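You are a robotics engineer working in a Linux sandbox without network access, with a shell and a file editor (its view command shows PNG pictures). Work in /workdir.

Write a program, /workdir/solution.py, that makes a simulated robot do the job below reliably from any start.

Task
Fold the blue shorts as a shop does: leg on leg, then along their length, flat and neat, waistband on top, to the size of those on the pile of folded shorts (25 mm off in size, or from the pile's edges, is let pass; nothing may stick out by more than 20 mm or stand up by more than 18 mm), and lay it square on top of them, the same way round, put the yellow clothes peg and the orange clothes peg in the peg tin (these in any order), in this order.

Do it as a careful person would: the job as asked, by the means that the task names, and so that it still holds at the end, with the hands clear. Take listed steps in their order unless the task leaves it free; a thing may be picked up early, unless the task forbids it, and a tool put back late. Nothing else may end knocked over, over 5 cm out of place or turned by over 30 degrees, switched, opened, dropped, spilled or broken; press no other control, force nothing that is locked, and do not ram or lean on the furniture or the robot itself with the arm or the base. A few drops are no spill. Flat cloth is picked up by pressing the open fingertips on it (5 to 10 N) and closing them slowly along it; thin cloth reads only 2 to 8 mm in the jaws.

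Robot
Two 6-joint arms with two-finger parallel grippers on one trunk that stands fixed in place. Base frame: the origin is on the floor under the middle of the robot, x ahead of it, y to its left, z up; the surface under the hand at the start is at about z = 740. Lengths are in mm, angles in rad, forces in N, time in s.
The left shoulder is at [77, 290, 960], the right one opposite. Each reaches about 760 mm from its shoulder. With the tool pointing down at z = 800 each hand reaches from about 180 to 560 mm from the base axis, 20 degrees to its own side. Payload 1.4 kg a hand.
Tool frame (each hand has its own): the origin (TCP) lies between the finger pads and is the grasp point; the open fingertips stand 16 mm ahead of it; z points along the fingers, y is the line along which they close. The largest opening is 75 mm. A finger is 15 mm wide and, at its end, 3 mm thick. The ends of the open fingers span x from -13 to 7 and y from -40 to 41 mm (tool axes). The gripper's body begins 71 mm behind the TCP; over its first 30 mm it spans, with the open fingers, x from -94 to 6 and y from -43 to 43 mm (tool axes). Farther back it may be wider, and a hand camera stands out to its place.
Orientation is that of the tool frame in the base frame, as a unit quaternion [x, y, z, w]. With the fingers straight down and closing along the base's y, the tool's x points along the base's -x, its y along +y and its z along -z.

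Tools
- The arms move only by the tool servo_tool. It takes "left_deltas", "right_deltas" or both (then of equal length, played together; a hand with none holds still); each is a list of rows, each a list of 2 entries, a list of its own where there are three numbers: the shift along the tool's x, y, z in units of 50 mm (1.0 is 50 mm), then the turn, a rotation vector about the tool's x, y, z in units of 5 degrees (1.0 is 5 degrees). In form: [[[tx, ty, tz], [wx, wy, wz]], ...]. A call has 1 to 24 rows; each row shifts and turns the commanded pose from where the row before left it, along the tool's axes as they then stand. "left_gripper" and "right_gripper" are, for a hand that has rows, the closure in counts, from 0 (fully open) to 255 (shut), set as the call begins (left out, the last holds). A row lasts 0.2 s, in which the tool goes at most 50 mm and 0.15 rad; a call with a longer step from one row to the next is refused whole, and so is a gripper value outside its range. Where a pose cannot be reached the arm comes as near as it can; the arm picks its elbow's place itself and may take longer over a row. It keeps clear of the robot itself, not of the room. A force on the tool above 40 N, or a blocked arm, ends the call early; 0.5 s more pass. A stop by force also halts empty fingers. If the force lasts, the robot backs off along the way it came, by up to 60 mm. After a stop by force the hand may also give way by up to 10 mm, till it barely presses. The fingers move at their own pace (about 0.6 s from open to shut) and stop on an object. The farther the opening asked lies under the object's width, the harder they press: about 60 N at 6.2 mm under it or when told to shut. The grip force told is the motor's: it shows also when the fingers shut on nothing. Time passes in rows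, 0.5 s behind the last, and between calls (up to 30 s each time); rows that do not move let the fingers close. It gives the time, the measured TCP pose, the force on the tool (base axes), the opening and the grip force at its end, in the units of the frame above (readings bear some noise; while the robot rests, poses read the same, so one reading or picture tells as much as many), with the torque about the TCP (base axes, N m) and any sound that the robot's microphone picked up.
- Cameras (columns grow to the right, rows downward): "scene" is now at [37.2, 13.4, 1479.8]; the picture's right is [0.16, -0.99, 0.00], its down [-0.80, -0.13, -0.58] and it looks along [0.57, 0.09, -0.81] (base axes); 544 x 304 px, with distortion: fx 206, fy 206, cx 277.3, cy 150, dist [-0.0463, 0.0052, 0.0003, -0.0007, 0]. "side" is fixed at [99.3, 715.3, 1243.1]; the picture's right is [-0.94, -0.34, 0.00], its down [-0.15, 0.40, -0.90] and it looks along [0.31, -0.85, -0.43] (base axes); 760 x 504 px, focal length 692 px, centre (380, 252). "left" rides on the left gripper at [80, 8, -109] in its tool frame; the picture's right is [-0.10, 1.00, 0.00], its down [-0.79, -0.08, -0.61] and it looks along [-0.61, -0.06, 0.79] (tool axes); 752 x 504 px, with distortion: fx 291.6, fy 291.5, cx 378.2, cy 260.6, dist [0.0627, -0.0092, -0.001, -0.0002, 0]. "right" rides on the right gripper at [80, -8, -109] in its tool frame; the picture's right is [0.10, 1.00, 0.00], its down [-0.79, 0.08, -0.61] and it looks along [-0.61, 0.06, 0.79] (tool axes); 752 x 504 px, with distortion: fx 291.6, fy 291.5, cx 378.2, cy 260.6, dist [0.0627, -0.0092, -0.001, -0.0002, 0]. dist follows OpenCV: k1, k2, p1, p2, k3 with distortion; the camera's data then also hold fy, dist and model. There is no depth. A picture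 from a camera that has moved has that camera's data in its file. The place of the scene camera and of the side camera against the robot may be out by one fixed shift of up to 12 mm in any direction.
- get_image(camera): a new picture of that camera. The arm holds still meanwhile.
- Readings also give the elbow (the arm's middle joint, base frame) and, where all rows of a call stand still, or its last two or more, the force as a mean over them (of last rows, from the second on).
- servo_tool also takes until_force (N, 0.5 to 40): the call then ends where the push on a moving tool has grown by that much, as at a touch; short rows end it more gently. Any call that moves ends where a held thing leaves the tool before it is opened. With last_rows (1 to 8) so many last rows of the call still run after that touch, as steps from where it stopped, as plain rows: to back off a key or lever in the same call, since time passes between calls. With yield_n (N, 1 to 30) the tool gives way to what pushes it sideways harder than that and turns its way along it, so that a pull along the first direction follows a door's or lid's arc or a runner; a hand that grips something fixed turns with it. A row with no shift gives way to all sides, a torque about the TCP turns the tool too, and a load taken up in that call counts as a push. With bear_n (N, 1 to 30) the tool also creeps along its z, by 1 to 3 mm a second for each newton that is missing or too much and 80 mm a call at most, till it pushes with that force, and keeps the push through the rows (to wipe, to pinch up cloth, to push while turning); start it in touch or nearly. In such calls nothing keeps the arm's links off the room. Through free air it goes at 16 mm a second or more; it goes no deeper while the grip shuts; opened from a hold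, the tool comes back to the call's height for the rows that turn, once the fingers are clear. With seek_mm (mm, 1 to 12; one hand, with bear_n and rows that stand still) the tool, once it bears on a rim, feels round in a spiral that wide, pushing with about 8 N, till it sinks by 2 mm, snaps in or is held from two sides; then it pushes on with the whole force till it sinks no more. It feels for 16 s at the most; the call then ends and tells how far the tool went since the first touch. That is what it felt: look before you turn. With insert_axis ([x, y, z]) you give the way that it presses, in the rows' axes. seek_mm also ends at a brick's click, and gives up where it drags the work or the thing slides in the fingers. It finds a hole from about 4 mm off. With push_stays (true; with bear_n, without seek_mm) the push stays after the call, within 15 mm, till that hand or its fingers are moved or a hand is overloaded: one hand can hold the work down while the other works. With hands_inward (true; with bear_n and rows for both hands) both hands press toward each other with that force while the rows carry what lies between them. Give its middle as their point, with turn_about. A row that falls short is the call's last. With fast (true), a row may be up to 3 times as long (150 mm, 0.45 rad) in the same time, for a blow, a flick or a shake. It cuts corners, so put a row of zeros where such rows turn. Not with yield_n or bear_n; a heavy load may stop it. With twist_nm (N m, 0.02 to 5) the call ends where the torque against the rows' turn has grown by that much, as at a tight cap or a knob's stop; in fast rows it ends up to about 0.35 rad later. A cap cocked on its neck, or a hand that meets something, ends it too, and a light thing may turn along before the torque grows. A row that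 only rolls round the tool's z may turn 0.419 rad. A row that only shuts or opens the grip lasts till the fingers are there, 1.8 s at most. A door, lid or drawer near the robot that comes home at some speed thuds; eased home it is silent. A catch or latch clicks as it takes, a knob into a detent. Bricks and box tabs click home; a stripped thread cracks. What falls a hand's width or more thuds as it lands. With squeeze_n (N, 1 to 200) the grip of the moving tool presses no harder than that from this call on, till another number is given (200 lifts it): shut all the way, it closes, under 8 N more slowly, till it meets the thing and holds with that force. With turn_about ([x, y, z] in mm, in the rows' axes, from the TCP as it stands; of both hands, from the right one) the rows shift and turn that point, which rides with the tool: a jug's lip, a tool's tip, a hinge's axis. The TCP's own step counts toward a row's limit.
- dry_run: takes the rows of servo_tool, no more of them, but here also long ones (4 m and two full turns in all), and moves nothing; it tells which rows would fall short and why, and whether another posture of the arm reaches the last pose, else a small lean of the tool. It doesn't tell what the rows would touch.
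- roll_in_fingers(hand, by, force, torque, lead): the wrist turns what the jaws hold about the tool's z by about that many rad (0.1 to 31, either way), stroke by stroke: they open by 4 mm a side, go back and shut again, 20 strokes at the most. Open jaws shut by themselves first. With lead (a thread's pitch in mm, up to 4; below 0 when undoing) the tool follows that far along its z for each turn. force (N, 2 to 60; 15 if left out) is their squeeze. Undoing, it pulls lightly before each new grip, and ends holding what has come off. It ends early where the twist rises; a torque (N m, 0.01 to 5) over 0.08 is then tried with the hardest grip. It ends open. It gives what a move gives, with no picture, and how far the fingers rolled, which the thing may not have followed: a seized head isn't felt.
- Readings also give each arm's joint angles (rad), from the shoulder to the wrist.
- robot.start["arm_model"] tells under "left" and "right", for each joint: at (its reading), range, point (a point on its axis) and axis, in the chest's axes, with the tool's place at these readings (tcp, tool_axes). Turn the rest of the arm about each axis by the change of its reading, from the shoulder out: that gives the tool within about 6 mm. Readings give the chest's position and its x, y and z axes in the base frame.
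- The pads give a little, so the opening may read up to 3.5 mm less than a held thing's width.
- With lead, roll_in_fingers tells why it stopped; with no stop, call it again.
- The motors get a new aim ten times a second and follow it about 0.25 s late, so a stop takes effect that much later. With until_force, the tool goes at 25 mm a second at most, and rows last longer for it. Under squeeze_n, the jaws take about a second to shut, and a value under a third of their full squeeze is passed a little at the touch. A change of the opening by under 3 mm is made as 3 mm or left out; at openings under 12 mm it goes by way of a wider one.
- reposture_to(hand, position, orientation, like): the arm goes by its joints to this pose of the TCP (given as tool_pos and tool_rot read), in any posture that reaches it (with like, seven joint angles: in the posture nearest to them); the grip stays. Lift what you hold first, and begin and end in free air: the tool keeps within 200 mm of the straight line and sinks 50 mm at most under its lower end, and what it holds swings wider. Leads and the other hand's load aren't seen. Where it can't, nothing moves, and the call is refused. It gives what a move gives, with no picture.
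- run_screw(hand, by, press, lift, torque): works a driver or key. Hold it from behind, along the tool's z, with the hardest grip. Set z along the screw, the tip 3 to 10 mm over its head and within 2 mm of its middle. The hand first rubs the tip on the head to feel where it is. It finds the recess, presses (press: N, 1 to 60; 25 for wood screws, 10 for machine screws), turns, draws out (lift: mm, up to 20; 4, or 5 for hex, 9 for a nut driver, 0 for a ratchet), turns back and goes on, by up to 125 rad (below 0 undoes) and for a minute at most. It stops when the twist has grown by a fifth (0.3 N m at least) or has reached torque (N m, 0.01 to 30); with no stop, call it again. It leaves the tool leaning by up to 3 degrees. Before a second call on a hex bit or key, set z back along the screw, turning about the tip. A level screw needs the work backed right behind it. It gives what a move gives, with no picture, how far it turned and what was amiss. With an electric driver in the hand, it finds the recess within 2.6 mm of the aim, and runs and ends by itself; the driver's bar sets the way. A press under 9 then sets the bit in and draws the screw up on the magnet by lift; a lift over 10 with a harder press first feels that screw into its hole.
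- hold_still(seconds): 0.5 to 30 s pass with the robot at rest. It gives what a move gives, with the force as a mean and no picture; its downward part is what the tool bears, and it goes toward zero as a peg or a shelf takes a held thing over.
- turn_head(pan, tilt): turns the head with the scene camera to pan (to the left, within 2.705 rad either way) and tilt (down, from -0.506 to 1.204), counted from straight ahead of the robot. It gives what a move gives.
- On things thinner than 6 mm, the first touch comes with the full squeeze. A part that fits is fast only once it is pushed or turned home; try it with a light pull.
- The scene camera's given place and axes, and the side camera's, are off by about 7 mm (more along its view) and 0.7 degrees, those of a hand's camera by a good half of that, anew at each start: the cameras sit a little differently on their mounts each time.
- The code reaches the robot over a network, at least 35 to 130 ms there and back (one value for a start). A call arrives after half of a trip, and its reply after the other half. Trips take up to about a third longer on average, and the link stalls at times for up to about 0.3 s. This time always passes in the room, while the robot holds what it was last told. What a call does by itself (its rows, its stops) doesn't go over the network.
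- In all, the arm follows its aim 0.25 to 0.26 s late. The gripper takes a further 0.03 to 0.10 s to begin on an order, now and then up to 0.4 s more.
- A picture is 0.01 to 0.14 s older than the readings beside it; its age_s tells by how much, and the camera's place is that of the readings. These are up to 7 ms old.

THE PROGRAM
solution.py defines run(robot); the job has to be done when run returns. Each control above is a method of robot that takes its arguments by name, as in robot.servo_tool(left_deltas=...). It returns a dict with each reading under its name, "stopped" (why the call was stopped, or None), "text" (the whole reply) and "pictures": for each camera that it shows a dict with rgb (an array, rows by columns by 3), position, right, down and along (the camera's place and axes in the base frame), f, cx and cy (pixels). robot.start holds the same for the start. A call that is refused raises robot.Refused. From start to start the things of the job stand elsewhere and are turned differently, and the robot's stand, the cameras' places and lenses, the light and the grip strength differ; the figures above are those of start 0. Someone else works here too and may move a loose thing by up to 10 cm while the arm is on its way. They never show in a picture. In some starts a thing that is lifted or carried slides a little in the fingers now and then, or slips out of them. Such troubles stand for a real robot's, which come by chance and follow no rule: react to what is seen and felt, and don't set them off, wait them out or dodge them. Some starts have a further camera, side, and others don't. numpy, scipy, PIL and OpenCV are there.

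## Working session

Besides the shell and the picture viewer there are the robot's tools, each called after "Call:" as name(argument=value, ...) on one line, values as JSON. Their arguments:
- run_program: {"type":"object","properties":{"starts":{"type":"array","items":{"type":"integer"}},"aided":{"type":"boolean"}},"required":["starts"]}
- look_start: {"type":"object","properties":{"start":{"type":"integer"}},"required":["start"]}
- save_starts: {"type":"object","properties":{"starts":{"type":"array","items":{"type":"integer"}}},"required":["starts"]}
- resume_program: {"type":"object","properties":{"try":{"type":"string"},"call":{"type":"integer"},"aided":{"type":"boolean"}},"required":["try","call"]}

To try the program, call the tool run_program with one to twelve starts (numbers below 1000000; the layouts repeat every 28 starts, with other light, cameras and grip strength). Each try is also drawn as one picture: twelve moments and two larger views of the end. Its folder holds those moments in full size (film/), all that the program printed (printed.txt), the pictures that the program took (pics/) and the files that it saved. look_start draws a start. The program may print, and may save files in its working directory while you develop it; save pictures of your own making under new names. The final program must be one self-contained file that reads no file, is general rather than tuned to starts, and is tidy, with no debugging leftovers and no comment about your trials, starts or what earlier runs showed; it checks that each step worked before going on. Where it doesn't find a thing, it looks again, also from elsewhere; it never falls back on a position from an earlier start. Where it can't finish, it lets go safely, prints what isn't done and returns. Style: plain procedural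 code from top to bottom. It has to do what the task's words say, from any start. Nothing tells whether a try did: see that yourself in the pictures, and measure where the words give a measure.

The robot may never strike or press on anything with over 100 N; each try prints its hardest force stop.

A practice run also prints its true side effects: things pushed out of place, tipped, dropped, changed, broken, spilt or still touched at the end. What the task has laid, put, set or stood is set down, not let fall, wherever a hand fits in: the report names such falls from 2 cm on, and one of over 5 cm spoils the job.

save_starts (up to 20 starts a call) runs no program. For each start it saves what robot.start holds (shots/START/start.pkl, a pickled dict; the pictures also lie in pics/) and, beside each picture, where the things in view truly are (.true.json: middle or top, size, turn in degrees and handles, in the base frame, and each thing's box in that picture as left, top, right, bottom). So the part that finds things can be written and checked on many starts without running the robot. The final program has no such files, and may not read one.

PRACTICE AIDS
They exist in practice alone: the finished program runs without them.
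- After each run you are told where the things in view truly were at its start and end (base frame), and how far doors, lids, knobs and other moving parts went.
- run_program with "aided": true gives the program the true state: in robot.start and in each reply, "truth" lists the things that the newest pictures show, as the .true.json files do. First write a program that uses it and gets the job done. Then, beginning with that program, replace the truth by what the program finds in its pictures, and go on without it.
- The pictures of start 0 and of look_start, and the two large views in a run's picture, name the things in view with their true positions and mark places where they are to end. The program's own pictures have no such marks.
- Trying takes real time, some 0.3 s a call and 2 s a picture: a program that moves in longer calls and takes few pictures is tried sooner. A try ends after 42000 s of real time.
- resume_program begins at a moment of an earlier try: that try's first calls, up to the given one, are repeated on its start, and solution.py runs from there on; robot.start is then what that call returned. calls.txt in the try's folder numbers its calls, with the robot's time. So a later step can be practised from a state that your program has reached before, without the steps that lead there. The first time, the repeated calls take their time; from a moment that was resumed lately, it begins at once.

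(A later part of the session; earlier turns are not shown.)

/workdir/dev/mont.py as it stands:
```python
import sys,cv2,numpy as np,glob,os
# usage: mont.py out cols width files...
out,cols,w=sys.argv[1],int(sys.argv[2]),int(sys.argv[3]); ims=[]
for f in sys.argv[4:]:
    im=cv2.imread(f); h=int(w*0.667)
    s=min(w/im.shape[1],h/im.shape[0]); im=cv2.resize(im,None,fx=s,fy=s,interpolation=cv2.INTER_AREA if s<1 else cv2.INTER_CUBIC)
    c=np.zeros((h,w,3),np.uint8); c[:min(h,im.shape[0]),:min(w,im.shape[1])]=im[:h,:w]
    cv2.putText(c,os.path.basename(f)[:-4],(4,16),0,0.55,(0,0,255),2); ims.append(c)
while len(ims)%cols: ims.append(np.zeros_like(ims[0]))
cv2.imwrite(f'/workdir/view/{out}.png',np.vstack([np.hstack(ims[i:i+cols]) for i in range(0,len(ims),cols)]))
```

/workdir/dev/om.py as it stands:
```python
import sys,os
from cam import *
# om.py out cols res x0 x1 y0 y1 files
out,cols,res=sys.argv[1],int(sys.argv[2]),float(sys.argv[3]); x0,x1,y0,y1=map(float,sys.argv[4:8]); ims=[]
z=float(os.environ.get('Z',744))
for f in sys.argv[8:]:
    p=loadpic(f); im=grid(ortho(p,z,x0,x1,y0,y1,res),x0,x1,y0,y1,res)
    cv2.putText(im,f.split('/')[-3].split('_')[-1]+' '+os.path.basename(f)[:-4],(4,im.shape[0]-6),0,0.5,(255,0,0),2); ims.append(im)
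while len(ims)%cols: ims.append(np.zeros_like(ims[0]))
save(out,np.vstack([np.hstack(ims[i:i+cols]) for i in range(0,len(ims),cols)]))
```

Call:
run_program(starts=[0,28,56,84,112,140,168,196,224,252], aided=true)

```text
start 0: the program ran to its end; ended at 13 s after 13 calls; force stops 0; side effects: none; picture: runs/006_start0/film.png
truly, at the start (base frame, mm): blue shorts middle [503.0, 260.0, 743.0], its own corners (two of the hem, then the upper outer ends) [[265.0, -57.0, 746.0], [265.0, 577.0, 746.0], [745.0, 458.0, 747.0], [744.0, 65.0, 750.0]], the middle of its top edge [745.0, 260.0, 743.0], 100% lying open; yellow clothes peg middle [325.0, -98.0, 748.0], turned -11.0 degrees; peg tin top [324.0, -249.0, 744.0], turned -90.0 degrees; orange clothes peg middle [333.0, -160.0, 748.0], turned 8.0 degrees; peg tin middle [324.0, -249.0, 765.0], turned -90.0 degrees; folded red shorts middle [547.0, -245.0, 764.0], turned -89.0 degrees; folded beige shorts middle [540.0, -239.0, 748.0], turned -91.0 degrees; red stopper middle [393.0, -445.0, 785.0], turned -90.0 degrees; green stopper middle [445.0, -445.0, 785.0], turned -90.0 degrees; mustard lid middle [506.0, -445.0, 774.0], turned -90.0 degrees; cruet post middle [565.0, -445.0, 806.0], turned -90.0 degrees; mustard pot middle [385.0, -555.0, 762.0], turned -90.0 degrees
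truly, at the end (base frame, mm): blue shorts middle [508.0, 259.0, 743.0], its own corners (two of the hem, then the upper outer ends) [[288.0, -55.0, 742.0], [271.0, 575.0, 743.0], [745.0, 458.0, 745.0], [742.0, 63.0, 749.0]], the middle of its top edge [744.0, 259.0, 743.0], 99% lying open; yellow clothes peg middle [325.0, -98.0, 748.0], turned -11.0 degrees; peg tin top [324.0, -249.0, 744.0], turned -90.0 degrees; orange clothes peg middle [333.0, -160.0, 748.0], turned 8.0 degrees; red stopper middle [393.0, -445.0, 785.0], turned -90.0 degrees; mustard pot middle [385.0, -555.0, 762.0], turned -90.0 degrees; blue liner middle [385.0, -635.0, 767.0], turned -90.0 degrees; green stopper middle [445.0, -445.0, 785.0], turned -90.0 degrees; peg tin middle [324.0, -249.0, 765.0], turned -90.0 degrees; mustard lid middle [506.0, -445.0, 774.0], turned -90.0 degrees; gallery plate middle [525.0, -582.0, 748.0], turned -90.0 degrees

start 28: the program ran to its end; ended at 15 s after 15 calls; force stops 0; side effects: none; picture: runs/006_start28/film.png
truly, at the start (base frame, mm): blue shorts middle [503.0, 260.0, 743.0], its own corners (two of the hem, then the upper outer ends) [[265.0, -57.0, 746.0], [265.0, 577.0, 746.0], [745.0, 458.0, 747.0], [744.0, 65.0, 750.0]], the middle of its top edge [745.0, 260.0, 743.0], 100% lying open; yellow clothes peg middle [325.0, -98.0, 748.0], turned -11.0 degrees; peg tin top [324.0, -249.0, 744.0], turned -90.0 degrees; orange clothes peg middle [333.0, -160.0, 748.0], turned 8.0 degrees; peg tin middle [324.0, -249.0, 765.0], turned -90.0 degrees; folded red shorts middle [547.0, -245.0, 764.0], turned -89.0 degrees; folded beige shorts middle [540.0, -239.0, 748.0], turned -91.0 degrees; red stopper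 middle [393.0, -445.0, 785.0], turned -90.0 degrees; green stopper middle [445.0, -445.0, 785.0], turned -90.0 degrees; mustard lid middle [506.0, -445.0, 774.0], turned -90.0 degrees; cruet post middle [565.0, -445.0, 806.0], turned -90.0 degrees
truly, at the end (base frame, mm): blue shorts middle [550.0, 228.0, 743.0], its own corners (two of the hem, then the upper outer ends) [[280.0, -20.0, 742.0], [322.0, 523.0, 744.0], [788.0, 411.0, 745.0], [772.0, 18.0, 749.0]], the middle of its top edge [792.0, 212.0, 742.0], 96% lying open; yellow clothes peg middle [325.0, -98.0, 748.0], turned -11.0 degrees; peg tin top [324.0, -249.0, 744.0], turned -90.0 degrees; orange clothes peg middle [333.0, -160.0, 748.0], turned 8.0 degrees; peg tin middle [324.0, -249.0, 765.0], turned -90.0 degrees; folded red shorts middle [547.0, -245.0, 764.0], turned -89.0 degrees; folded beige shorts middle [540.0, -239.0, 748.0], turned -91.0 degrees; red stopper middle [393.0, -445.0, 785.0], turned -90.0 degrees; green stopper middle [445.0, -445.0, 785.0], turned -90.0 degrees; mustard lid middle [506.0, -445.0, 774.0], turned -90.0 degrees; cruet post middle [565.0, -445.0, 806.0], turned -90.0 degrees

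start 56: the program ran to its end; ended at 15 s after 13 calls; force stops 0; side effects: none; picture: runs/006_start56/film.png
truly, at the start (base frame, mm): blue shorts middle [503.0, 260.0, 743.0], its own corners (two of the hem, then the upper outer ends) [[265.0, -57.0, 746.0], [265.0, 577.0, 746.0], [745.0, 458.0, 747.0], [744.0, 65.0, 750.0]], the middle of its top edge [745.0, 260.0, 743.0], 100% lying open; yellow clothes peg middle [325.0, -98.0, 748.0], turned -11.0 degrees; peg tin top [324.0, -249.0, 744.0], turned -90.0 degrees; orange clothes peg middle [333.0, -160.0, 748.0], turned 8.0 degrees; peg tin middle [324.0, -249.0, 765.0], turned -90.0 degrees; folded red shorts middle [547.0, -245.0, 764.0], turned -89.0 degrees; folded beige shorts middle [540.0, -239.0, 748.0], turned -91.0 degrees; red stopper middle [393.0, -445.0, 785.0], turned -90.0 degrees; green stopper middle [445.0, -445.0, 785.0], turned -90.0 degrees; mustard lid middle [506.0, -445.0, 774.0], turned -90.0 degrees; cruet post middle [565.0, -445.0, 806.0], turned -90.0 degrees
truly, at the end (base frame, mm): blue shorts middle [514.0, 231.0, 742.0], its own corners (two of the hem, then the upper outer ends) [[188.0, 101.0, 695.0], [418.0, 586.0, 739.0], [817.0, 297.0, 745.0], [626.0, -48.0, 749.0]], the middle of its top edge [725.0, 120.0, 743.0], 97% lying open; yellow clothes peg middle [325.0, -98.0, 748.0], turned -11.0 degrees; peg tin top [324.0, -249.0, 744.0], turned -90.0 degrees; orange clothes peg middle [333.0, -160.0, 748.0], turned 8.0 degrees; red stopper middle [393.0, -445.0, 785.0], turned -90.0 degrees; mustard pot middle [385.0, -555.0, 762.0], turned -90.0 degrees; blue liner middle [385.0, -635.0, 767.0], turned -90.0 degrees; green stopper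 middle [445.0, -445.0, 785.0], turned -90.0 degrees; peg tin middle [324.0, -249.0, 765.0], turned -90.0 degrees; mustard lid middle [506.0, -445.0, 774.0], turned -90.0 degrees

start 84: the program ran to its end; ended at 14 s after 13 calls; force stops 0; side effects: none; picture: runs/006_start84/film.png
truly, at the start (base frame, mm): blue shorts middle [503.0, 260.0, 743.0], its own corners (two of the hem, then the upper outer ends) [[265.0, -57.0, 746.0], [265.0, 577.0, 746.0], [745.0, 458.0, 747.0], [744.0, 65.0, 750.0]], the middle of its top edge [745.0, 260.0, 743.0], 100% lying open; yellow clothes peg middle [325.0, -98.0, 748.0], turned -11.0 degrees; peg tin top [324.0, -249.0, 744.0], turned -90.0 degrees; orange clothes peg middle [333.0, -160.0, 748.0], turned 8.0 degrees; peg tin middle [324.0, -249.0, 765.0], turned -90.0 degrees; folded red shorts middle [547.0, -245.0, 764.0], turned -89.0 degrees; folded beige shorts middle [540.0, -239.0, 748.0], turned -91.0 degrees; red stopper middle [393.0, -445.0, 785.0], turned -90.0 degrees; green stopper middle [445.0, -445.0, 785.0], turned -90.0 degrees; mustard lid middle [506.0, -445.0, 774.0], turned -90.0 degrees; cruet post middle [565.0, -445.0, 806.0], turned -90.0 degrees; mustard pot middle [385.0, -555.0, 762.0], turned -90.0 degrees
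truly, at the end (base frame, mm): blue shorts middle [501.0, 260.0, 742.0], its own corners (two of the hem, then the upper outer ends) [[265.0, -58.0, 744.0], [266.0, 578.0, 744.0], [741.0, 455.0, 745.0], [743.0, 68.0, 749.0]], the middle of its top edge [740.0, 262.0, 742.0], 100% lying open; yellow clothes peg middle [325.0, -98.0, 748.0], turned -11.0 degrees; peg tin top [324.0, -249.0, 744.0], turned -90.0 degrees; orange clothes peg middle [333.0, -160.0, 748.0], turned 8.0 degrees; peg tin middle [324.0, -249.0, 765.0], turned -90.0 degrees; folded red shorts middle [547.0, -245.0, 764.0], turned -89.0 degrees; folded beige shorts middle [540.0, -239.0, 748.0], turned -91.0 degrees; red stopper middle [393.0, -445.0, 785.0], turned -90.0 degrees; green stopper middle [445.0, -445.0, 785.0], turned -90.0 degrees; mustard lid middle [506.0, -445.0, 774.0], turned -90.0 degrees; cruet post middle [565.0, -445.0, 806.0], turned -90.0 degrees; mustard pot middle [385.0, -555.0, 762.0], turned -90.0 degrees

start 112: the program ran to its end; ended at 26 s after 19 calls; force stops 0; side effects: none; picture: runs/006_start112/film.png
truly, at the start (base frame, mm): blue shorts middle [503.0, 260.0, 743.0], its own corners (two of the hem, then the upper outer ends) [[265.0, -57.0, 746.0], [265.0, 577.0, 746.0], [745.0, 458.0, 747.0], [744.0, 65.0, 750.0]], the middle of its top edge [745.0, 260.0, 743.0], 100% lying open; yellow clothes peg middle [325.0, -98.0, 748.0], turned -11.0 degrees; peg tin top [324.0, -249.0, 744.0], turned -90.0 degrees; orange clothes peg middle [333.0, -160.0, 748.0], turned 8.0 degrees; peg tin middle [324.0, -249.0, 765.0], turned -90.0 degrees; folded red shorts middle [547.0, -245.0, 764.0], turned -89.0 degrees; folded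 beige shorts middle [540.0, -239.0, 748.0], turned -91.0 degrees; red stopper middle [393.0, -445.0, 785.0], turned -90.0 degrees; green stopper middle [445.0, -445.0, 785.0], turned -90.0 degrees; mustard lid middle [506.0, -445.0, 774.0], turned -90.0 degrees; cruet post middle [565.0, -445.0, 806.0], turned -90.0 degrees
truly, at the end (base frame, mm): blue shorts middle [491.0, 159.0, 748.0], its own corners (two of the hem, then the upper outer ends) [[267.0, -57.0, 743.0], [266.0, 22.0, 767.0], [709.0, 193.0, 749.0], [737.0, 74.0, 749.0]], the middle of its top edge [732.0, 269.0, 749.0], 58% lying open; yellow clothes peg middle [325.0, -98.0, 748.0], turned -11.0 degrees; peg tin top [324.0, -249.0, 744.0], turned -90.0 degrees; orange clothes peg middle [333.0, -160.0, 748.0], turned 8.0 degrees; peg tin middle [324.0, -249.0, 765.0], turned -90.0 degrees; folded red shorts middle [547.0, -245.0, 764.0], turned -89.0 degrees; folded beige shorts middle [540.0, -239.0, 748.0], turned -91.0 degrees; red stopper middle [393.0, -445.0, 785.0], turned -90.0 degrees; green stopper middle [445.0, -445.0, 785.0], turned -90.0 degrees; mustard lid middle [506.0, -445.0, 774.0], turned -90.0 degrees; cruet post middle [565.0, -445.0, 806.0], turned -90.0 degrees

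start 140: the program ran to its end; ended at 23 s after 19 calls; force stops 0; side effects: none; picture: runs/006_start140/film.png
truly, at the start (base frame, mm): blue shorts middle [503.0, 260.0, 743.0], its own corners (two of the hem, then the upper outer ends) [[265.0, -57.0, 746.0], [265.0, 577.0, 746.0], [745.0, 458.0, 747.0], [744.0, 65.0, 750.0]], the middle of its top edge [745.0, 260.0, 743.0], 100% lying open; yellow clothes peg middle [325.0, -98.0, 748.0], turned -11.0 degrees; peg tin top [324.0, -249.0, 744.0], turned -90.0 degrees; orange clothes peg middle [333.0, -160.0, 748.0], turned 8.0 degrees; peg tin middle [324.0, -249.0, 765.0], turned -90.0 degrees; folded red shorts middle [547.0, -245.0, 764.0], turned -89.0 degrees; folded beige shorts middle [540.0, -239.0, 748.0], turned -91.0 degrees; red stopper middle [393.0, -445.0, 785.0], turned -90.0 degrees; green stopper middle [445.0, -445.0, 785.0], turned -90.0 degrees; mustard lid middle [506.0, -445.0, 774.0], turned -90.0 degrees; cruet post middle [565.0, -445.0, 806.0], turned -90.0 degrees
truly, at the end (base frame, mm): blue shorts middle [448.0, 167.0, 748.0], its own corners (two of the hem, then the upper outer ends) [[270.0, -59.0, 742.0], [295.0, -8.0, 773.0], [500.0, 422.0, 761.0], [731.0, 119.0, 750.0]], the middle of its top edge [650.0, 295.0, 742.0], 60% lying open; yellow clothes peg middle [325.0, -98.0, 748.0], turned -11.0 degrees; peg tin top [324.0, -249.0, 744.0], turned -90.0 degrees; orange clothes peg middle [333.0, -160.0, 748.0], turned 8.0 degrees; peg tin middle [324.0, -249.0, 765.0], turned -90.0 degrees; folded red shorts middle [547.0, -245.0, 764.0], turned -89.0 degrees; folded beige shorts middle [540.0, -239.0, 748.0], turned -91.0 degrees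; red stopper middle [393.0, -445.0, 785.0], turned -90.0 degrees; green stopper middle [445.0, -445.0, 785.0], turned -90.0 degrees; mustard lid middle [506.0, -445.0, 774.0], turned -90.0 degrees; cruet post middle [565.0, -445.0, 806.0], turned -90.0 degrees

start 168: the program ran to its end; ended at 24 s after 19 calls; force stops 1, the hardest at 40 N; side effects: none; picture: runs/006_start168/film.png
truly, at the start (base frame, mm): blue shorts middle [503.0, 260.0, 743.0], its own corners (two of the hem, then the upper outer ends) [[265.0, -57.0, 746.0], [265.0, 577.0, 746.0], [745.0, 458.0, 747.0], [744.0, 65.0, 750.0]], the middle of its top edge [745.0, 260.0, 743.0], 100% lying open; yellow clothes peg middle [325.0, -98.0, 748.0], turned -11.0 degrees; peg tin top [324.0, -249.0, 744.0], turned -90.0 degrees; orange clothes peg middle [333.0, -160.0, 748.0], turned 8.0 degrees; peg tin middle [324.0, -249.0, 765.0], turned -90.0 degrees; folded red shorts middle [547.0, -245.0, 764.0], turned -89.0 degrees; folded beige shorts middle [540.0, -239.0, 748.0], turned -91.0 degrees; red stopper middle [393.0, -445.0, 785.0], turned -90.0 degrees; green stopper middle [445.0, -445.0, 785.0], turned -90.0 degrees; mustard lid middle [506.0, -445.0, 774.0], turned -90.0 degrees; cruet post middle [565.0, -445.0, 806.0], turned -90.0 degrees; mustard pot middle [385.0, -555.0, 762.0], turned -90.0 degrees
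truly, at the end (base frame, mm): blue shorts middle [501.0, 263.0, 742.0], its own corners (two of the hem, then the upper outer ends) [[266.0, -58.0, 744.0], [271.0, 584.0, 738.0], [741.0, 462.0, 745.0], [742.0, 67.0, 749.0]], the middle of its top edge [742.0, 263.0, 742.0], 100% lying open; yellow clothes peg middle [325.0, -98.0, 748.0], turned -11.0 degrees; peg tin top [324.0, -249.0, 744.0], turned -90.0 degrees; orange clothes peg middle [333.0, -160.0, 748.0], turned 8.0 degrees; peg tin middle [324.0, -249.0, 765.0], turned -90.0 degrees; folded red shorts middle [547.0, -245.0, 764.0], turned -89.0 degrees; folded beige shorts middle [540.0, -239.0, 748.0], turned -91.0 degrees; red stopper middle [393.0, -445.0, 785.0], turned -90.0 degrees; green stopper middle [445.0, -445.0, 785.0], turned -90.0 degrees; mustard lid middle [506.0, -445.0, 774.0], turned -90.0 degrees; cruet post middle [565.0, -445.0, 806.0], turned -90.0 degrees; mustard pot middle [385.0, -555.0, 762.0], turned -90.0 degrees

start 196: the program ran to its end; ended at 20 s after 19 calls; force stops 0; side effects: none; picture: runs/006_start196/film.png
truly, at the start (base frame, mm): blue shorts middle [503.0, 260.0, 743.0], its own corners (two of the hem, then the upper outer ends) [[265.0, -57.0, 746.0], [265.0, 577.0, 746.0], [745.0, 458.0, 747.0], [744.0, 65.0, 750.0]], the middle of its top edge [745.0, 260.0, 743.0], 100% lying open; yellow clothes peg middle [325.0, -98.0, 748.0], turned -11.0 degrees; peg tin top [324.0, -249.0, 744.0], turned -90.0 degrees; orange clothes peg middle [333.0, -159.0, 748.0], turned 8.0 degrees; peg tin middle [324.0, -249.0, 765.0], turned -90.0 degrees; folded red shorts middle [547.0, -245.0, 764.0], turned -89.0 degrees; folded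 beige shorts middle [540.0, -239.0, 748.0], turned -91.0 degrees; red stopper middle [393.0, -445.0, 785.0], turned -90.0 degrees; green stopper middle [445.0, -445.0, 785.0], turned -90.0 degrees; mustard lid middle [506.0, -445.0, 774.0], turned -90.0 degrees
truly, at the end (base frame, mm): blue shorts middle [479.0, 153.0, 747.0], its own corners (two of the hem, then the upper outer ends) [[266.0, -60.0, 742.0], [252.0, 20.0, 748.0], [569.0, 354.0, 746.0], [741.0, 76.0, 749.0]], the middle of its top edge [723.0, 268.0, 758.0], 58% lying open; yellow clothes peg middle [325.0, -98.0, 748.0], turned -11.0 degrees; peg tin top [324.0, -249.0, 744.0], turned -90.0 degrees; orange clothes peg middle [333.0, -159.0, 748.0], turned 8.0 degrees; peg tin middle [324.0, -249.0, 765.0], turned -90.0 degrees; folded red shorts middle [547.0, -245.0, 764.0], turned -89.0 degrees; folded beige shorts middle [540.0, -239.0, 748.0], turned -91.0 degrees; red stopper middle [393.0, -445.0, 785.0], turned -90.0 degrees; green stopper middle [445.0, -445.0, 785.0], turned -90.0 degrees; mustard lid middle [506.0, -445.0, 774.0], turned -90.0 degrees

start 224: the program ran to its end; ended at 10 s after 13 calls; force stops 0; side effects: none; picture: runs/006_start224/film.png
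truly, at the start (base frame, mm): blue shorts middle [503.0, 260.0, 743.0], its own corners (two of the hem, then the upper outer ends) [[265.0, -57.0, 746.0], [265.0, 577.0, 746.0], [745.0, 458.0, 747.0], [744.0, 65.0, 750.0]], the middle of its top edge [745.0, 260.0, 743.0], 100% lying open; yellow clothes peg middle [325.0, -98.0, 748.0], turned -11.0 degrees; peg tin top [324.0, -249.0, 744.0], turned -90.0 degrees; orange clothes peg middle [333.0, -160.0, 748.0], turned 8.0 degrees; peg tin middle [324.0, -249.0, 765.0], turned -90.0 degrees; folded red shorts middle [547.0, -245.0, 764.0], turned -89.0 degrees; folded beige shorts middle [540.0, -239.0, 748.0], turned -91.0 degrees; red stopper middle [393.0, -445.0, 785.0], turned -90.0 degrees; green stopper middle [445.0, -445.0, 785.0], turned -90.0 degrees; mustard lid middle [506.0, -445.0, 774.0], turned -90.0 degrees
truly, at the end (base frame, mm): blue shorts middle [503.0, 260.0, 743.0], its own corners (two of the hem, then the upper outer ends) [[265.0, -57.0, 746.0], [265.0, 577.0, 746.0], [745.0, 458.0, 747.0], [744.0, 65.0, 750.0]], the middle of its top edge [745.0, 260.0, 743.0], 100% lying open; yellow clothes peg middle [325.0, -98.0, 748.0], turned -11.0 degrees; peg tin top [324.0, -249.0, 744.0], turned -90.0 degrees; orange clothes peg middle [333.0, -160.0, 748.0], turned 8.0 degrees; peg tin middle [324.0, -249.0, 765.0], turned -90.0 degrees; folded red shorts middle [547.0, -245.0, 764.0], turned -89.0 degrees; folded beige shorts middle [540.0, -239.0, 748.0], turned -91.0 degrees; red stopper middle [393.0, -445.0, 785.0], turned -90.0 degrees; green stopper middle [445.0, -445.0, 785.0], turned -90.0 degrees; mustard lid middle [506.0, -445.0, 774.0], turned -90.0 degrees

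start 252: the program ran to its end; ended at 11 s after 13 calls; force stops 0; side effects: none; picture: runs/006_start252/film.png
truly, at the start (base frame, mm): blue shorts middle [503.0, 260.0, 743.0], its own corners (two of the hem, then the upper outer ends) [[265.0, -57.0, 746.0], [265.0, 577.0, 746.0], [745.0, 458.0, 747.0], [744.0, 65.0, 750.0]], the middle of its top edge [745.0, 260.0, 743.0], 100% lying open; yellow clothes peg middle [325.0, -98.0, 748.0], turned -11.0 degrees; peg tin top [324.0, -249.0, 744.0], turned -90.0 degrees; orange clothes peg middle [333.0, -160.0, 748.0], turned 8.0 degrees; peg tin middle [324.0, -249.0, 765.0], turned -90.0 degrees; folded red shorts middle [547.0, -245.0, 764.0], turned -89.0 degrees; folded beige shorts middle [540.0, -239.0, 748.0], turned -91.0 degrees; red stopper middle [393.0, -445.0, 785.0], turned -90.0 degrees; green stopper middle [445.0, -445.0, 785.0], turned -90.0 degrees; mustard lid middle [506.0, -445.0, 774.0], turned -90.0 degrees
truly, at the end (base frame, mm): blue shorts middle [503.0, 260.0, 743.0], its own corners (two of the hem, then the upper outer ends) [[265.0, -57.0, 746.0], [265.0, 577.0, 746.0], [745.0, 458.0, 747.0], [744.0, 65.0, 750.0]], the middle of its top edge [745.0, 260.0, 743.0], 100% lying open; yellow clothes peg middle [325.0, -98.0, 748.0], turned -11.0 degrees; peg tin top [324.0, -249.0, 744.0], turned -90.0 degrees; orange clothes peg middle [333.0, -160.0, 748.0], turned 8.0 degrees; peg tin middle [324.0, -249.0, 765.0], turned -90.0 degrees; folded red shorts middle [547.0, -245.0, 764.0], turned -89.0 degrees; folded beige shorts middle [540.0, -239.0, 748.0], turned -91.0 degrees; red stopper middle [393.0, -445.0, 785.0], turned -90.0 degrees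; green stopper middle [445.0, -445.0, 785.0], turned -90.0 degrees; mustard lid middle [506.0, -445.0, 774.0], turned -90.0 degrees
```

```bash
cd /workdir/runs; for s in 0 28 56 84 112 140 168 196 224 252; do d=$(ls -d *_start$s | tail -1); echo $d; cat $d/log.txt | cut -c1-190 | grep -v '^end'; done
```

```text
006_start0
variant 0 13:35:47
press t=5.5 real=24 | l tip=[327.5 432.7 742.9] d=[ 2.   4.4 20.9] F=[-2.8, -0.2, 13.6] w=75.0 gf=0.0 | r tip=[324.9  94.9 747.3] d=[-3.2  7.8 25.3] F=[-3.0, 0.1, 7.6] w=75.0 gf=0.1
   truth c [503.0, 260.0, 742.0] top 757.0 corners [[265, -57, 746], [265, 577, 746], [745, 458, 746], [744, 65, 750]] neck [745.0, 260.0, 743.0]
shift t=6.7 real=58 | l tip=[321.  434.7 743.6] d=[45.5  6.4 21.6] F=[6.1, -2.2, 17.2] w=75.0 gf=0.1 | r tip=[318.4  98.4 747.2] d=[40.3 11.3 25.2] F=[5.8, 2.7, 9.4] w=75.0 gf=0.0
   truth c [502.0, 260.0, 742.0] top 757.0 corners [[262, -56, 745], [265, 577, 745], [745, 458, 746], [742, 63, 749]] neck [744.0, 259.0, 743.0]
shift t=8.4 real=101 | l tip=[338.4 431.2 742.9] d=[-27.    3.   20.9] F=[-7.6, -0.1, 13.1] w=75.0 gf=0.0 | r tip=[382.5 100.1 747.1] d=[14.4 13.  25.1] F=[-6.6, -6.6, 6.5] w=75.0 gf=0.0
   truth c [511.0, 260.0, 743.0] top 766.0 corners [[301, -33, 744], [271, 573, 745], [745, 458, 745], [742, 63, 749]] neck [744.0, 259.0, 743.0]
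   truth c [508.0, 259.0, 743.0] top 756.0 corners [[288, -55, 742], [271, 575, 743], [745, 458, 745], [742, 63, 749]] neck [744.0, 259.0, 743.0]
006_start28
variant 1 13:35:48
press t=5.3 real=21 | l tip=[539.6 260.2 746. ] d=[ 5.8  0.6 24. ] F=[-2.4, -0.3, 8.0] w=75.2 gf=0.0
   truth c [503.0, 260.0, 743.0] top 757.0 corners [[265, -57, 746], [265, 577, 746], [745, 458, 746], [744, 65, 750]] neck [745.0, 260.0, 743.0]
shift t=6.8 real=61 | l tip=[512.6 260.  748.3] d=[48.9  0.3 26.3] F=[5.6, -0.1, 6.3] w=74.8 gf=0.1
   truth c [495.0, 262.0, 743.0] top 757.0 corners [[265, -58, 745], [265, 577, 744], [727, 450, 746], [736, 82, 750]] neck [723.0, 271.0, 742.0]
shift t=8.7 real=107 | l tip=[587.8 258.5 746.3] d=[ 4.1 -1.1 24.3] F=[-9.4, 0.2, 5.9] w=75.2 gf=0.0
   truth c [532.0, 259.0, 743.0] top 757.0 corners [[279, -23, 744], [282, 540, 744], [766, 457, 745], [764, 63, 749]] neck [765.0, 258.0, 742.0]
shift t=10.2 real=139 | l tip=[597.8 202.2 747.1] d=[14.  12.6 25.1] F=[-10.6, 4.3, 4.4] w=75.2 gf=0.0
   truth c [550.0, 228.0, 743.0] top 765.0 corners [[280, -20, 742], [322, 523, 745], [788, 411, 745], [772, 18, 749]] neck [792.0, 212.0, 742.0]
   truth c [550.0, 228.0, 743.0] top 767.0 corners [[280, -20, 742], [322, 523, 744], [788, 411, 745], [772, 18, 749]] neck [792.0, 212.0, 742.0]
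006_start56
variant 2 13:34:58
press t=6.0 real=19 | l tip=[602.4 341.  748.6] d=[10.   2.3 26.6] F=[0.9, -0.3, 8.1] w=74.9 gf=0.1 | r tip=[469.9  75.2 746.7] d=[ 4.5  7.4 24.7] F=[-0.7, -0.1, 5.0] w=74.9 gf=0.1
   truth c [504.0, 260.0, 743.0] top 757.0 corners [[267, -56, 746], [267, 577, 746], [745, 458, 746], [744, 65, 750]] neck [745.0, 260.0, 742.0]
spin t=7.8 real=52 | l tip=[645.8 303.  749.1] d=[17.  15.6 27.1] F=[-11.0, 2.0, 4.9] w=74.9 gf=0.0 | r tip=[450.4  90.5 747. ] d=[33.7 14.3 25. ] F=[7.0, 5.2, 4.4] w=74.9 gf=0.0
   truth c [525.0, 252.0, 743.0] top 756.0 corners [[245, -8, 745], [333, 583, 744], [794, 407, 745], [722, 18, 749]] neck [764.0, 210.0, 743.0]
spin t=9.8 real=103 | l tip=[663.7 237.4 749.6] d=[18.3 10.7 27.6] F=[-7.4, 1.2, 4.2] w=74.9 gf=0.1 | r tip=[394.9 109.  748.6] d=[21.   8.2 26.6] F=[-2.2, -8.3, 5.1] w=74.9 gf=0.0
   truth c [517.0, 232.0, 743.0] top 759.0 corners [[185, 91, 714], [417, 586, 741], [820, 299, 745], [626, -46, 749]] neck [727.0, 122.0, 743.0]
   truth c [514.0, 231.0, 742.0] top 759.0 corners [[188, 101, 695], [418, 586, 739], [817, 297, 745], [626, -48, 749]] neck [725.0, 120.0, 743.0]
006_start84
variant 3 13:35:03
press t=5.4 real=17 | l tip=[529.3 257.6 745.3] d=[ 4.3 -4.6 23.3] F=[0.0, -1.2, 7.2] w=75.0 gf=0.1
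   truth c [503.0, 260.0, 743.0] top 757.0 corners [[265, -57, 746], [265, 577, 746], [745, 458, 746], [744, 65, 750]] neck [745.0, 260.0, 743.0]
spin t=7.3 real=52 | l tip=[540.8 262.  745.5] d=[16.8  0.  23.5] F=[-1.5, 0.5, 8.5] w=75.0 gf=0.0
   truth c [503.0, 260.0, 742.0] top 757.0 corners [[265, -58, 745], [265, 577, 745], [745, 459, 745], [744, 64, 749]] neck [745.0, 260.0, 742.0]
spin t=9.4 real=100 | l tip=[551.2 270.9 747.3] d=[28.   9.5 25.3] F=[1.1, 1.5, 8.3] w=75.0 gf=0.1
   truth c [503.0, 260.0, 742.0] top 756.0 corners [[265, -58, 744], [265, 578, 744], [745, 459, 745], [744, 64, 749]] neck [745.0, 260.0, 742.0]
   truth c [501.0, 260.0, 742.0] top 756.0 corners [[265, -58, 744], [266, 578, 744], [741, 455, 745], [743, 68, 749]] neck [740.0, 262.0, 742.0]
006_start112
variant 4 13:35:50
press t=6.2 real=23 | l tip=[287.3 557.  743.7] d=[ 3.1  1.9 21.7] F=[-0.5, 0.0, 10.4] w=40.0 gf=0.4
close t=7.5 real=55 | l tip=[287.6 556.3 743.5] d=[ 3.4  1.2 21.5] F=[-1.0, -2.3, 13.4] w=21.3 gf=6.1
close t=13.2 real=168 | l tip=[291.6 563.9 745. ] d=[ 7.4  8.8 23. ] F=[0.5, 1.5, 13.4] w=3.9 gf=20.9
arc t=16.7 real=218 | l tip=[291.1 262.3 842.9] d=[ 6.1  2.3 -5.1] F=[2.8, -0.1, -2.4] w=3.6 gf=20.1
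   truth c [495.0, 225.0, 750.0] top 858.0 corners [[268, -57, 744], [269, 275, 839], [725, 305, 751], [737, 73, 749]] neck [737.0, 268.0, 743.0]
arc t=19.3 real=255 | l tip=[286.3  43.7 815.3] d=[ 1.3 78.7 67.3] F=[-2.6, 5.5, -0.4] w=3.6 gf=19.2
   truth c [491.0, 159.0, 751.0] top 830.0 corners [[267, -57, 742], [265, 59, 810], [709, 193, 749], [737, 74, 749]] neck [732.0, 269.0, 749.0]
   truth c [491.0, 159.0, 748.0] top 798.0 corners [[267, -57, 743], [266, 22, 767], [709, 193, 749], [737, 74, 749]] neck [732.0, 269.0, 749.0]
006_start140
variant 5 13:35:48
press t=6.0 real=22 | l tip=[286.  558.6 743.4] d=[-1.   5.1 21.4] F=[0.1, 0.1, 11.3] w=40.2 gf=0.0
close t=7.7 real=64 STOP=stopped in row 1 (left hand): the held thing left the tool; the commanded pose is now the measured one | l tip=[286.1 557.1 745. ] d=[-0.8  3.5 23. ] F=[0.0, 0.8, 3.
close t=8.9 real=93 | l tip=[288.6 563.6 747.4] d=[ 1.7 10.1 25.4] F=[1.2, 1.1, 3.3] w=3.9 gf=60.4
arc t=13.1 real=165 | l tip=[ 289.   313.2 1011.8] d=[ 4.  53.2  3.8] F=[-0.5, 0.8, -3.1] w=3.5 gf=59.8
   truth c [461.0, 233.0, 780.0] top 1028.0 corners [[270, -60, 742], [270, 325, 1003], [592, 487, 745], [731, 118, 749]] neck [680.0, 307.0, 743.0]
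arc t=17.0 real=220 | l tip=[288.5  23.9 767.2] d=[ 3.5 58.9 19.2] F=[1.4, 1.0, 0.9] w=3.5 gf=60.5
   truth c [448.0, 167.0, 748.0] top 781.0 corners [[270, -59, 742], [275, 42, 757], [509, 412, 776], [731, 119, 750]] neck [650.0, 295.0, 742.0]
   truth c [448.0, 167.0, 748.0] top 774.0 corners [[270, -59, 742], [295, -8, 773], [500, 422, 761], [731, 119, 750]] neck [650.0, 295.0, 742.0]
006_start168
variant 6 13:35:03
press t=6.3 real=22 | l tip=[288.  558.4 744.4] d=[-1.5  4.7 22.4] F=[-2.3, -2.0, 13.2] w=40.0 gf=0.3
close t=7.6 real=48 | l tip=[287.2 559.3 744.6] d=[-2.3  5.6 22.6] F=[-0.1, -1.8, 14.4] w=18.5 gf=2.5
close t=13.2 real=140 | l tip=[287.9 560.5 744.5] d=[-1.6  6.8 22.5] F=[-2.6, -3.1, 14.8] w=0.0 gf=4.2
arc t=15.3 real=162 STOP=stopped in row 5 (left hand): the held thing left the tool; the commanded pose is now the measured one | l tip=[289.1 521.3 793.6] d=[  2.1 261.3 -54.4] F=[0.4, 0.3,
   truth c [501.0, 263.0, 742.0] top 756.0 corners [[266, -58, 744], [271, 584, 738], [741, 462, 745], [742, 67, 749]] neck [742.0, 263.0, 742.0]
arc t=18.4 real=170 STOP=stopped in row 13 (left hand): the force on the tool passed its limit at 40 N (the readings are from after the stop); the commanded pose is now the measured one | l 
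   truth c [501.0, 263.0, 742.0] top 756.0 corners [[266, -58, 744], [271, 584, 738], [741, 462, 745], [742, 67, 749]] neck [742.0, 263.0, 742.0]
   truth c [501.0, 263.0, 742.0] top 756.0 corners [[266, -58, 744], [271, 584, 738], [741, 462, 745], [742, 67, 749]] neck [742.0, 263.0, 742.0]
006_start196
variant 7 13:35:02
press t=6.0 real=20 | l tip=[276.7 570.1 743.6] d=[ 1.5  5.1 21.6] F=[-1.6, -0.3, 9.3] w=30.1 gf=0.0
close t=7.1 real=43 | l tip=[279.8 567.7 743.1] d=[ 4.7  2.6 21.1] F=[0.4, 1.1, 10.5] w=14.1 gf=0.6
close t=9.2 real=92 | l tip=[280.7 567.6 743.3] d=[ 5.6  2.5 21.3] F=[0.6, 0.0, 12.2] w=2.2 gf=59.9
arc t=12.7 real=163 | l tip=[283.5 260.9 907.3] d=[ 8.5  0.9 -0.7] F=[4.9, 0.6, -0.3] w=2.2 gf=60.2
   truth c [492.0, 218.0, 757.0] top 912.0 corners [[266, -58, 744], [277, 265, 900], [655, 442, 746], [743, 72, 749]] neck [737.0, 269.0, 743.0]
arc t=15.3 real=207 | l tip=[268.7  28.1 845.2] d=[-6.3 75.1 97.2] F=[-2.2, 5.0, -1.1] w=2.2 gf=59.7
   truth c [479.0, 154.0, 752.0] top 847.0 corners [[266, -60, 742], [263, 38, 837], [569, 354, 746], [741, 76, 749]] neck [722.0, 268.0, 759.0]
   truth c [479.0, 153.0, 747.0] top 783.0 corners [[266, -60, 742], [252, 20, 748], [569, 354, 746], [741, 76, 749]] neck [723.0, 268.0, 758.0]
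006_start224
variant 8 13:35:04
down t=5.4 real=13 | l tip=[353.6 450.3 818.1] d=[  -1.4 -105.2   61.6] F=[1.6, -1.1, 1.8] w=74.9 gf=0.0
shift t=7.1 real=20 | l tip=[345.3 402.1 798.6] d=[  -9.7 -103.3   42.1] F=[4.4, 4.8, -1.8] w=74.9 gf=0.0
   truth c [503.0, 260.0, 743.0] top 757.0 corners [[265, -57, 746], [265, 577, 746], [745, 458, 747], [744, 65, 750]] neck [745.0, 260.0, 743.0]
close t=8.4 real=25 | l tip=[346.6 402.5 797.3] d=[  -8.4 -103.    40.7] F=[2.5, 4.2, -2.0] w=0.0 gf=41.1
shift t=9.9 real=29 | l tip=[355.7 386.7 852.5] d=[  0.7 -98.8  36. ] F=[5.0, 4.4, -0.9] w=0.0 gf=41.2
   truth c [503.0, 260.0, 743.0] top 757.0 corners [[265, -57, 746], [265, 577, 746], [745, 458, 747], [744, 65, 750]] neck [745.0, 260.0, 743.0]
006_start252
variant 9 13:35:04
down t=5.5 real=12 | l tip=[342.9 410.8 833.9] d=[ -12.1 -151.3   72.1] F=[-3.1, -3.5, 2.0] w=74.9 gf=0.0
shift t=7.4 real=19 | l tip=[338.9 367.7 810.1] d=[ -16.1 -144.4   48.3] F=[3.8, 4.7, -3.2] w=74.9 gf=0.1
   truth c [503.0, 260.0, 743.0] top 757.0 corners [[265, -57, 746], [265, 577, 746], [745, 458, 747], [744, 65, 750]] neck [745.0, 260.0, 743.0]
close t=8.9 real=25 | l tip=[340.7 367.7 809. ] d=[ -14.3 -144.4   47.2] F=[3.0, 5.3, -2.3] w=0.0 gf=38.6
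shift t=10.4 real=30 | l tip=[348.5 342.3 861.7] d=[  -6.5 -149.8   39.9] F=[4.3, 3.8, -0.8] w=0.0 gf=38.9
   truth c [503.0, 260.0, 743.0] top 757.0 corners [[265, -57, 746], [265, 577, 746], [745, 458, 747], [744, 65, 750]] neck [745.0, 260.0, 743.0]
```

```bash
cd /workdir/runs; python3 ../dev/om.py m 3 1.5 150 880 -150 700 $(for s in 0 28 56 112 140 196; do ls 006_start$s/pics/*_scene.png | tail -1; done)
```

```text
(no output)
```

View /workdir/view/m.png

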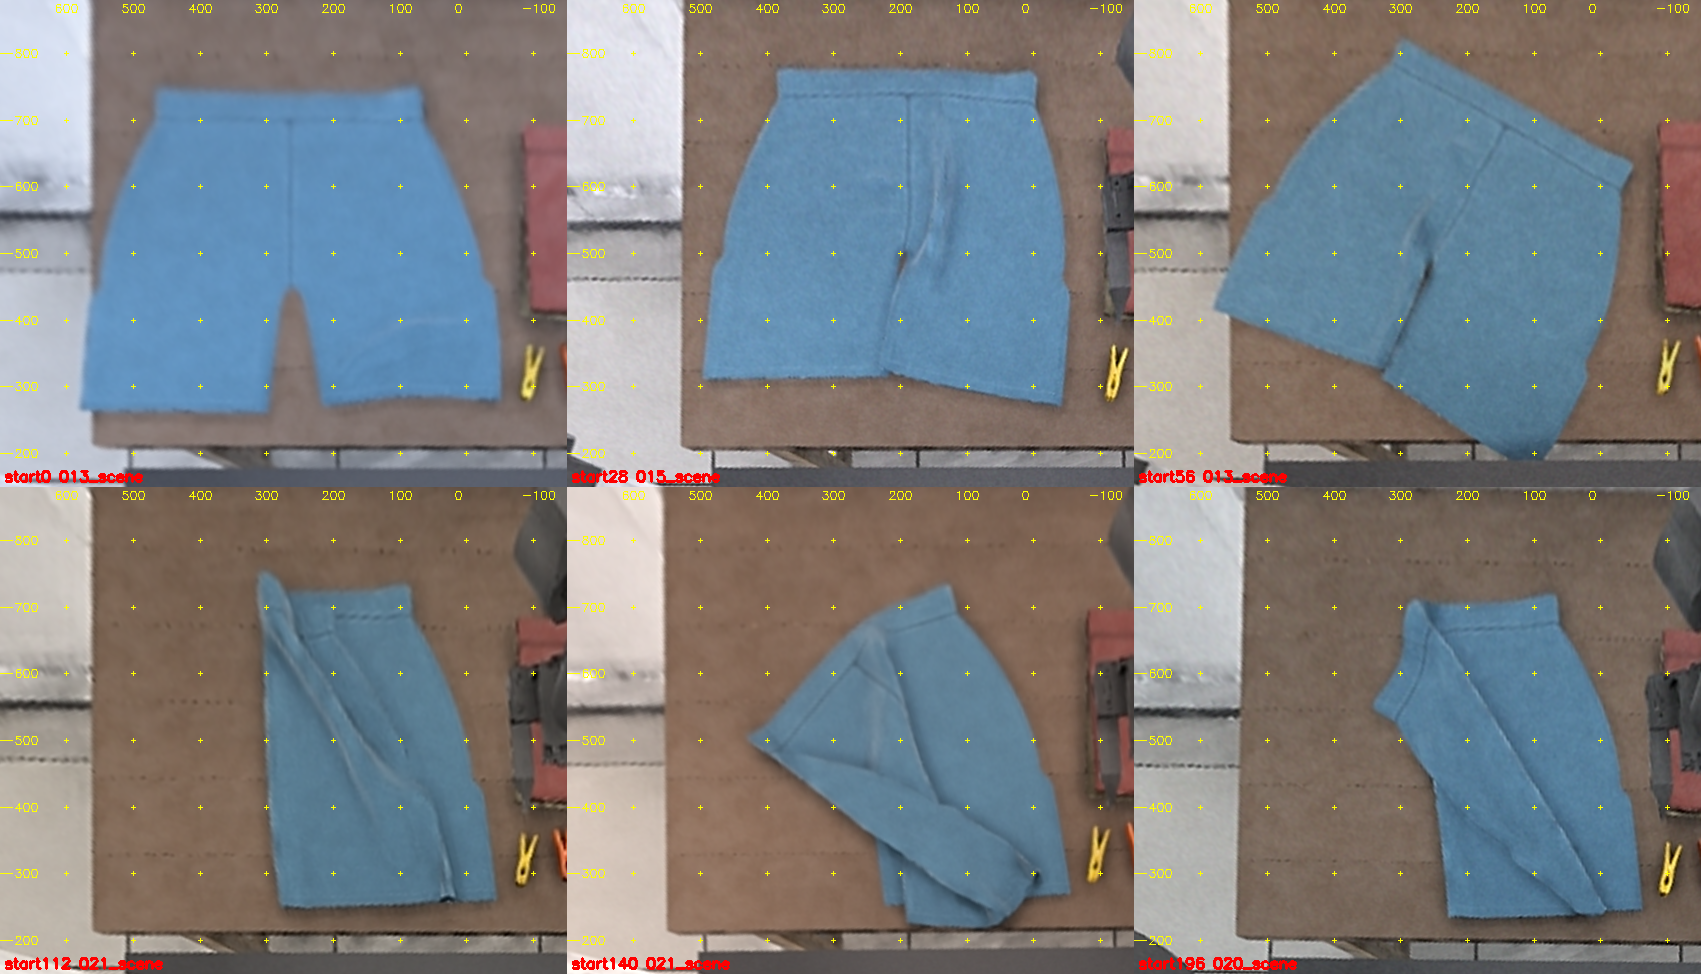

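```bash
cd /workdir/runs; ls 006_start112/pics | grep png | tr '\n' ' '; python3 ../dev/mont.py m 3 620 006_start112/pics/0{09,12,14,16,22}_*.png  006_start196/pics/021_side.png
```

```text
000_left.png 000_right.png 000_scene.png 000_side.png 006_left.png 010_left.png 012_scene.png 014_scene.png 015_left.png 017_left.png 021_scene.png 022_side.png [ WARN:0@0.012] global loadsave.cpp:275 findDecoder imread_('006_start112/pics/009_*.png'): can't open/read file: check file path/integrity
Traceback (most recent call last):
  File "/workdir/runs/../dev/mont.py", line 6, in <module>
    s=min(w/im.shape[1],h/im.shape[0]); im=cv2.resize(im,None,fx=s,fy=s,interpolation=cv2.INTER_AREA if s<1 else cv2.INTER_CUBIC)
            ^^^^^^^^
AttributeError: 'NoneType' object has no attribute 'shape'
```

View /workdir/view/m.png

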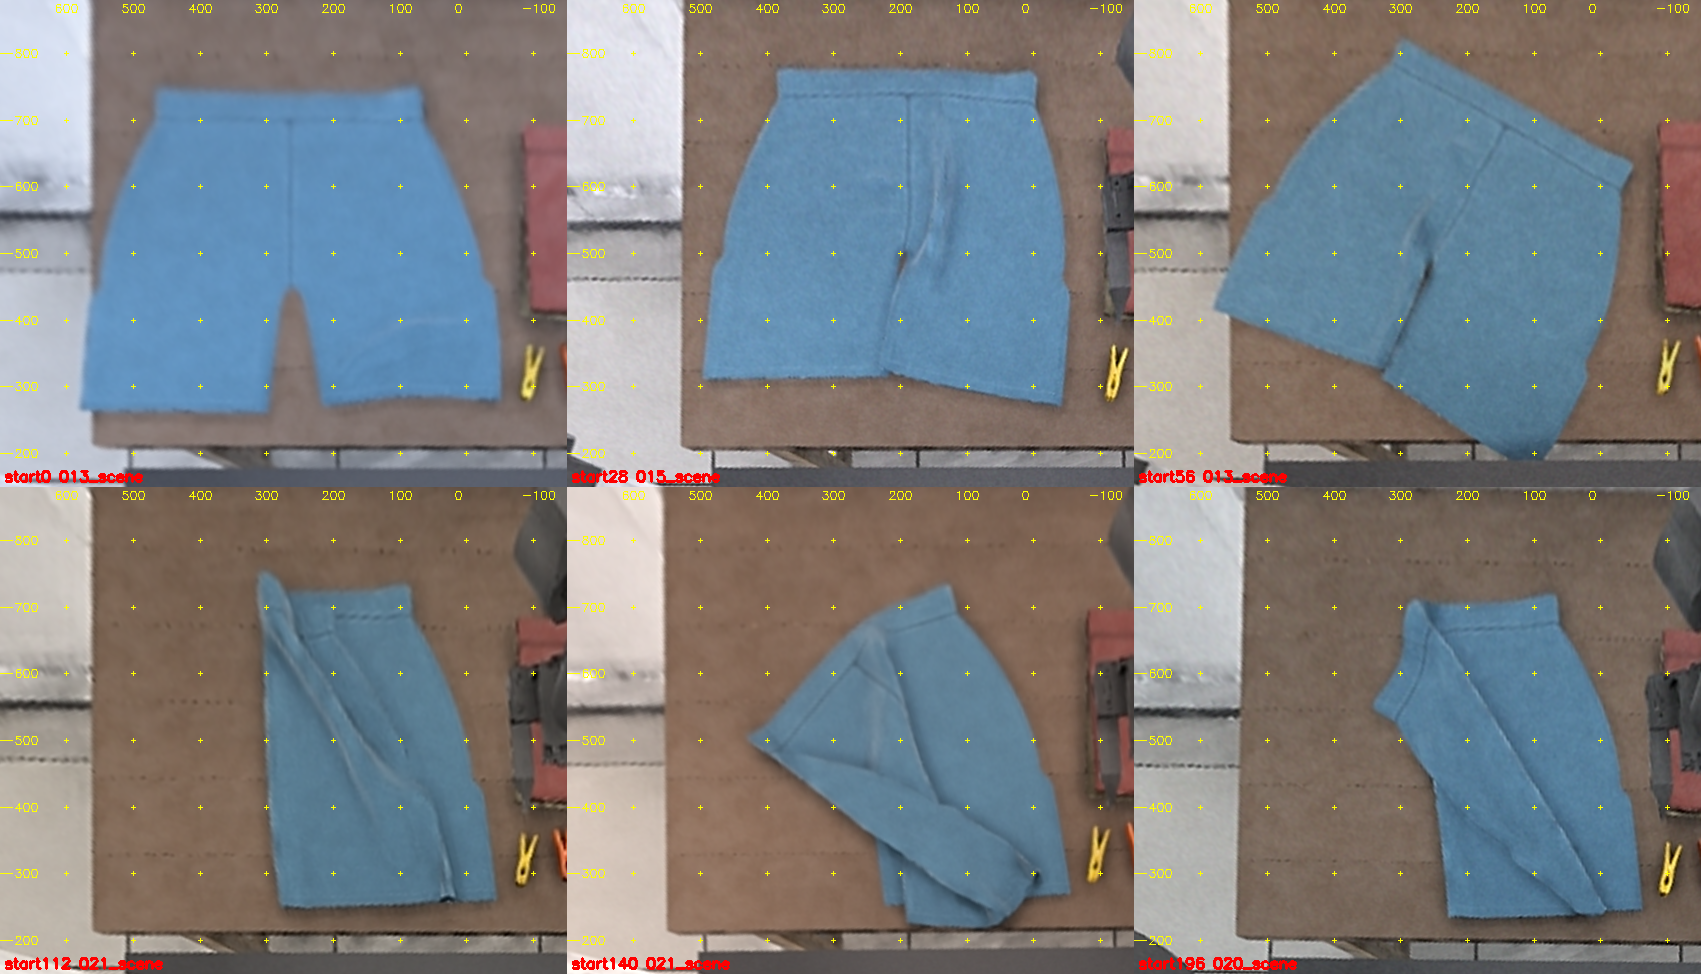

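```bash
cd /workdir/runs; python3 ../dev/mont.py m 3 560 006_start112/pics/0{10,12,14,15,22}_*.png  006_start196/pics/021_side.png
```

```text
(no output)
```

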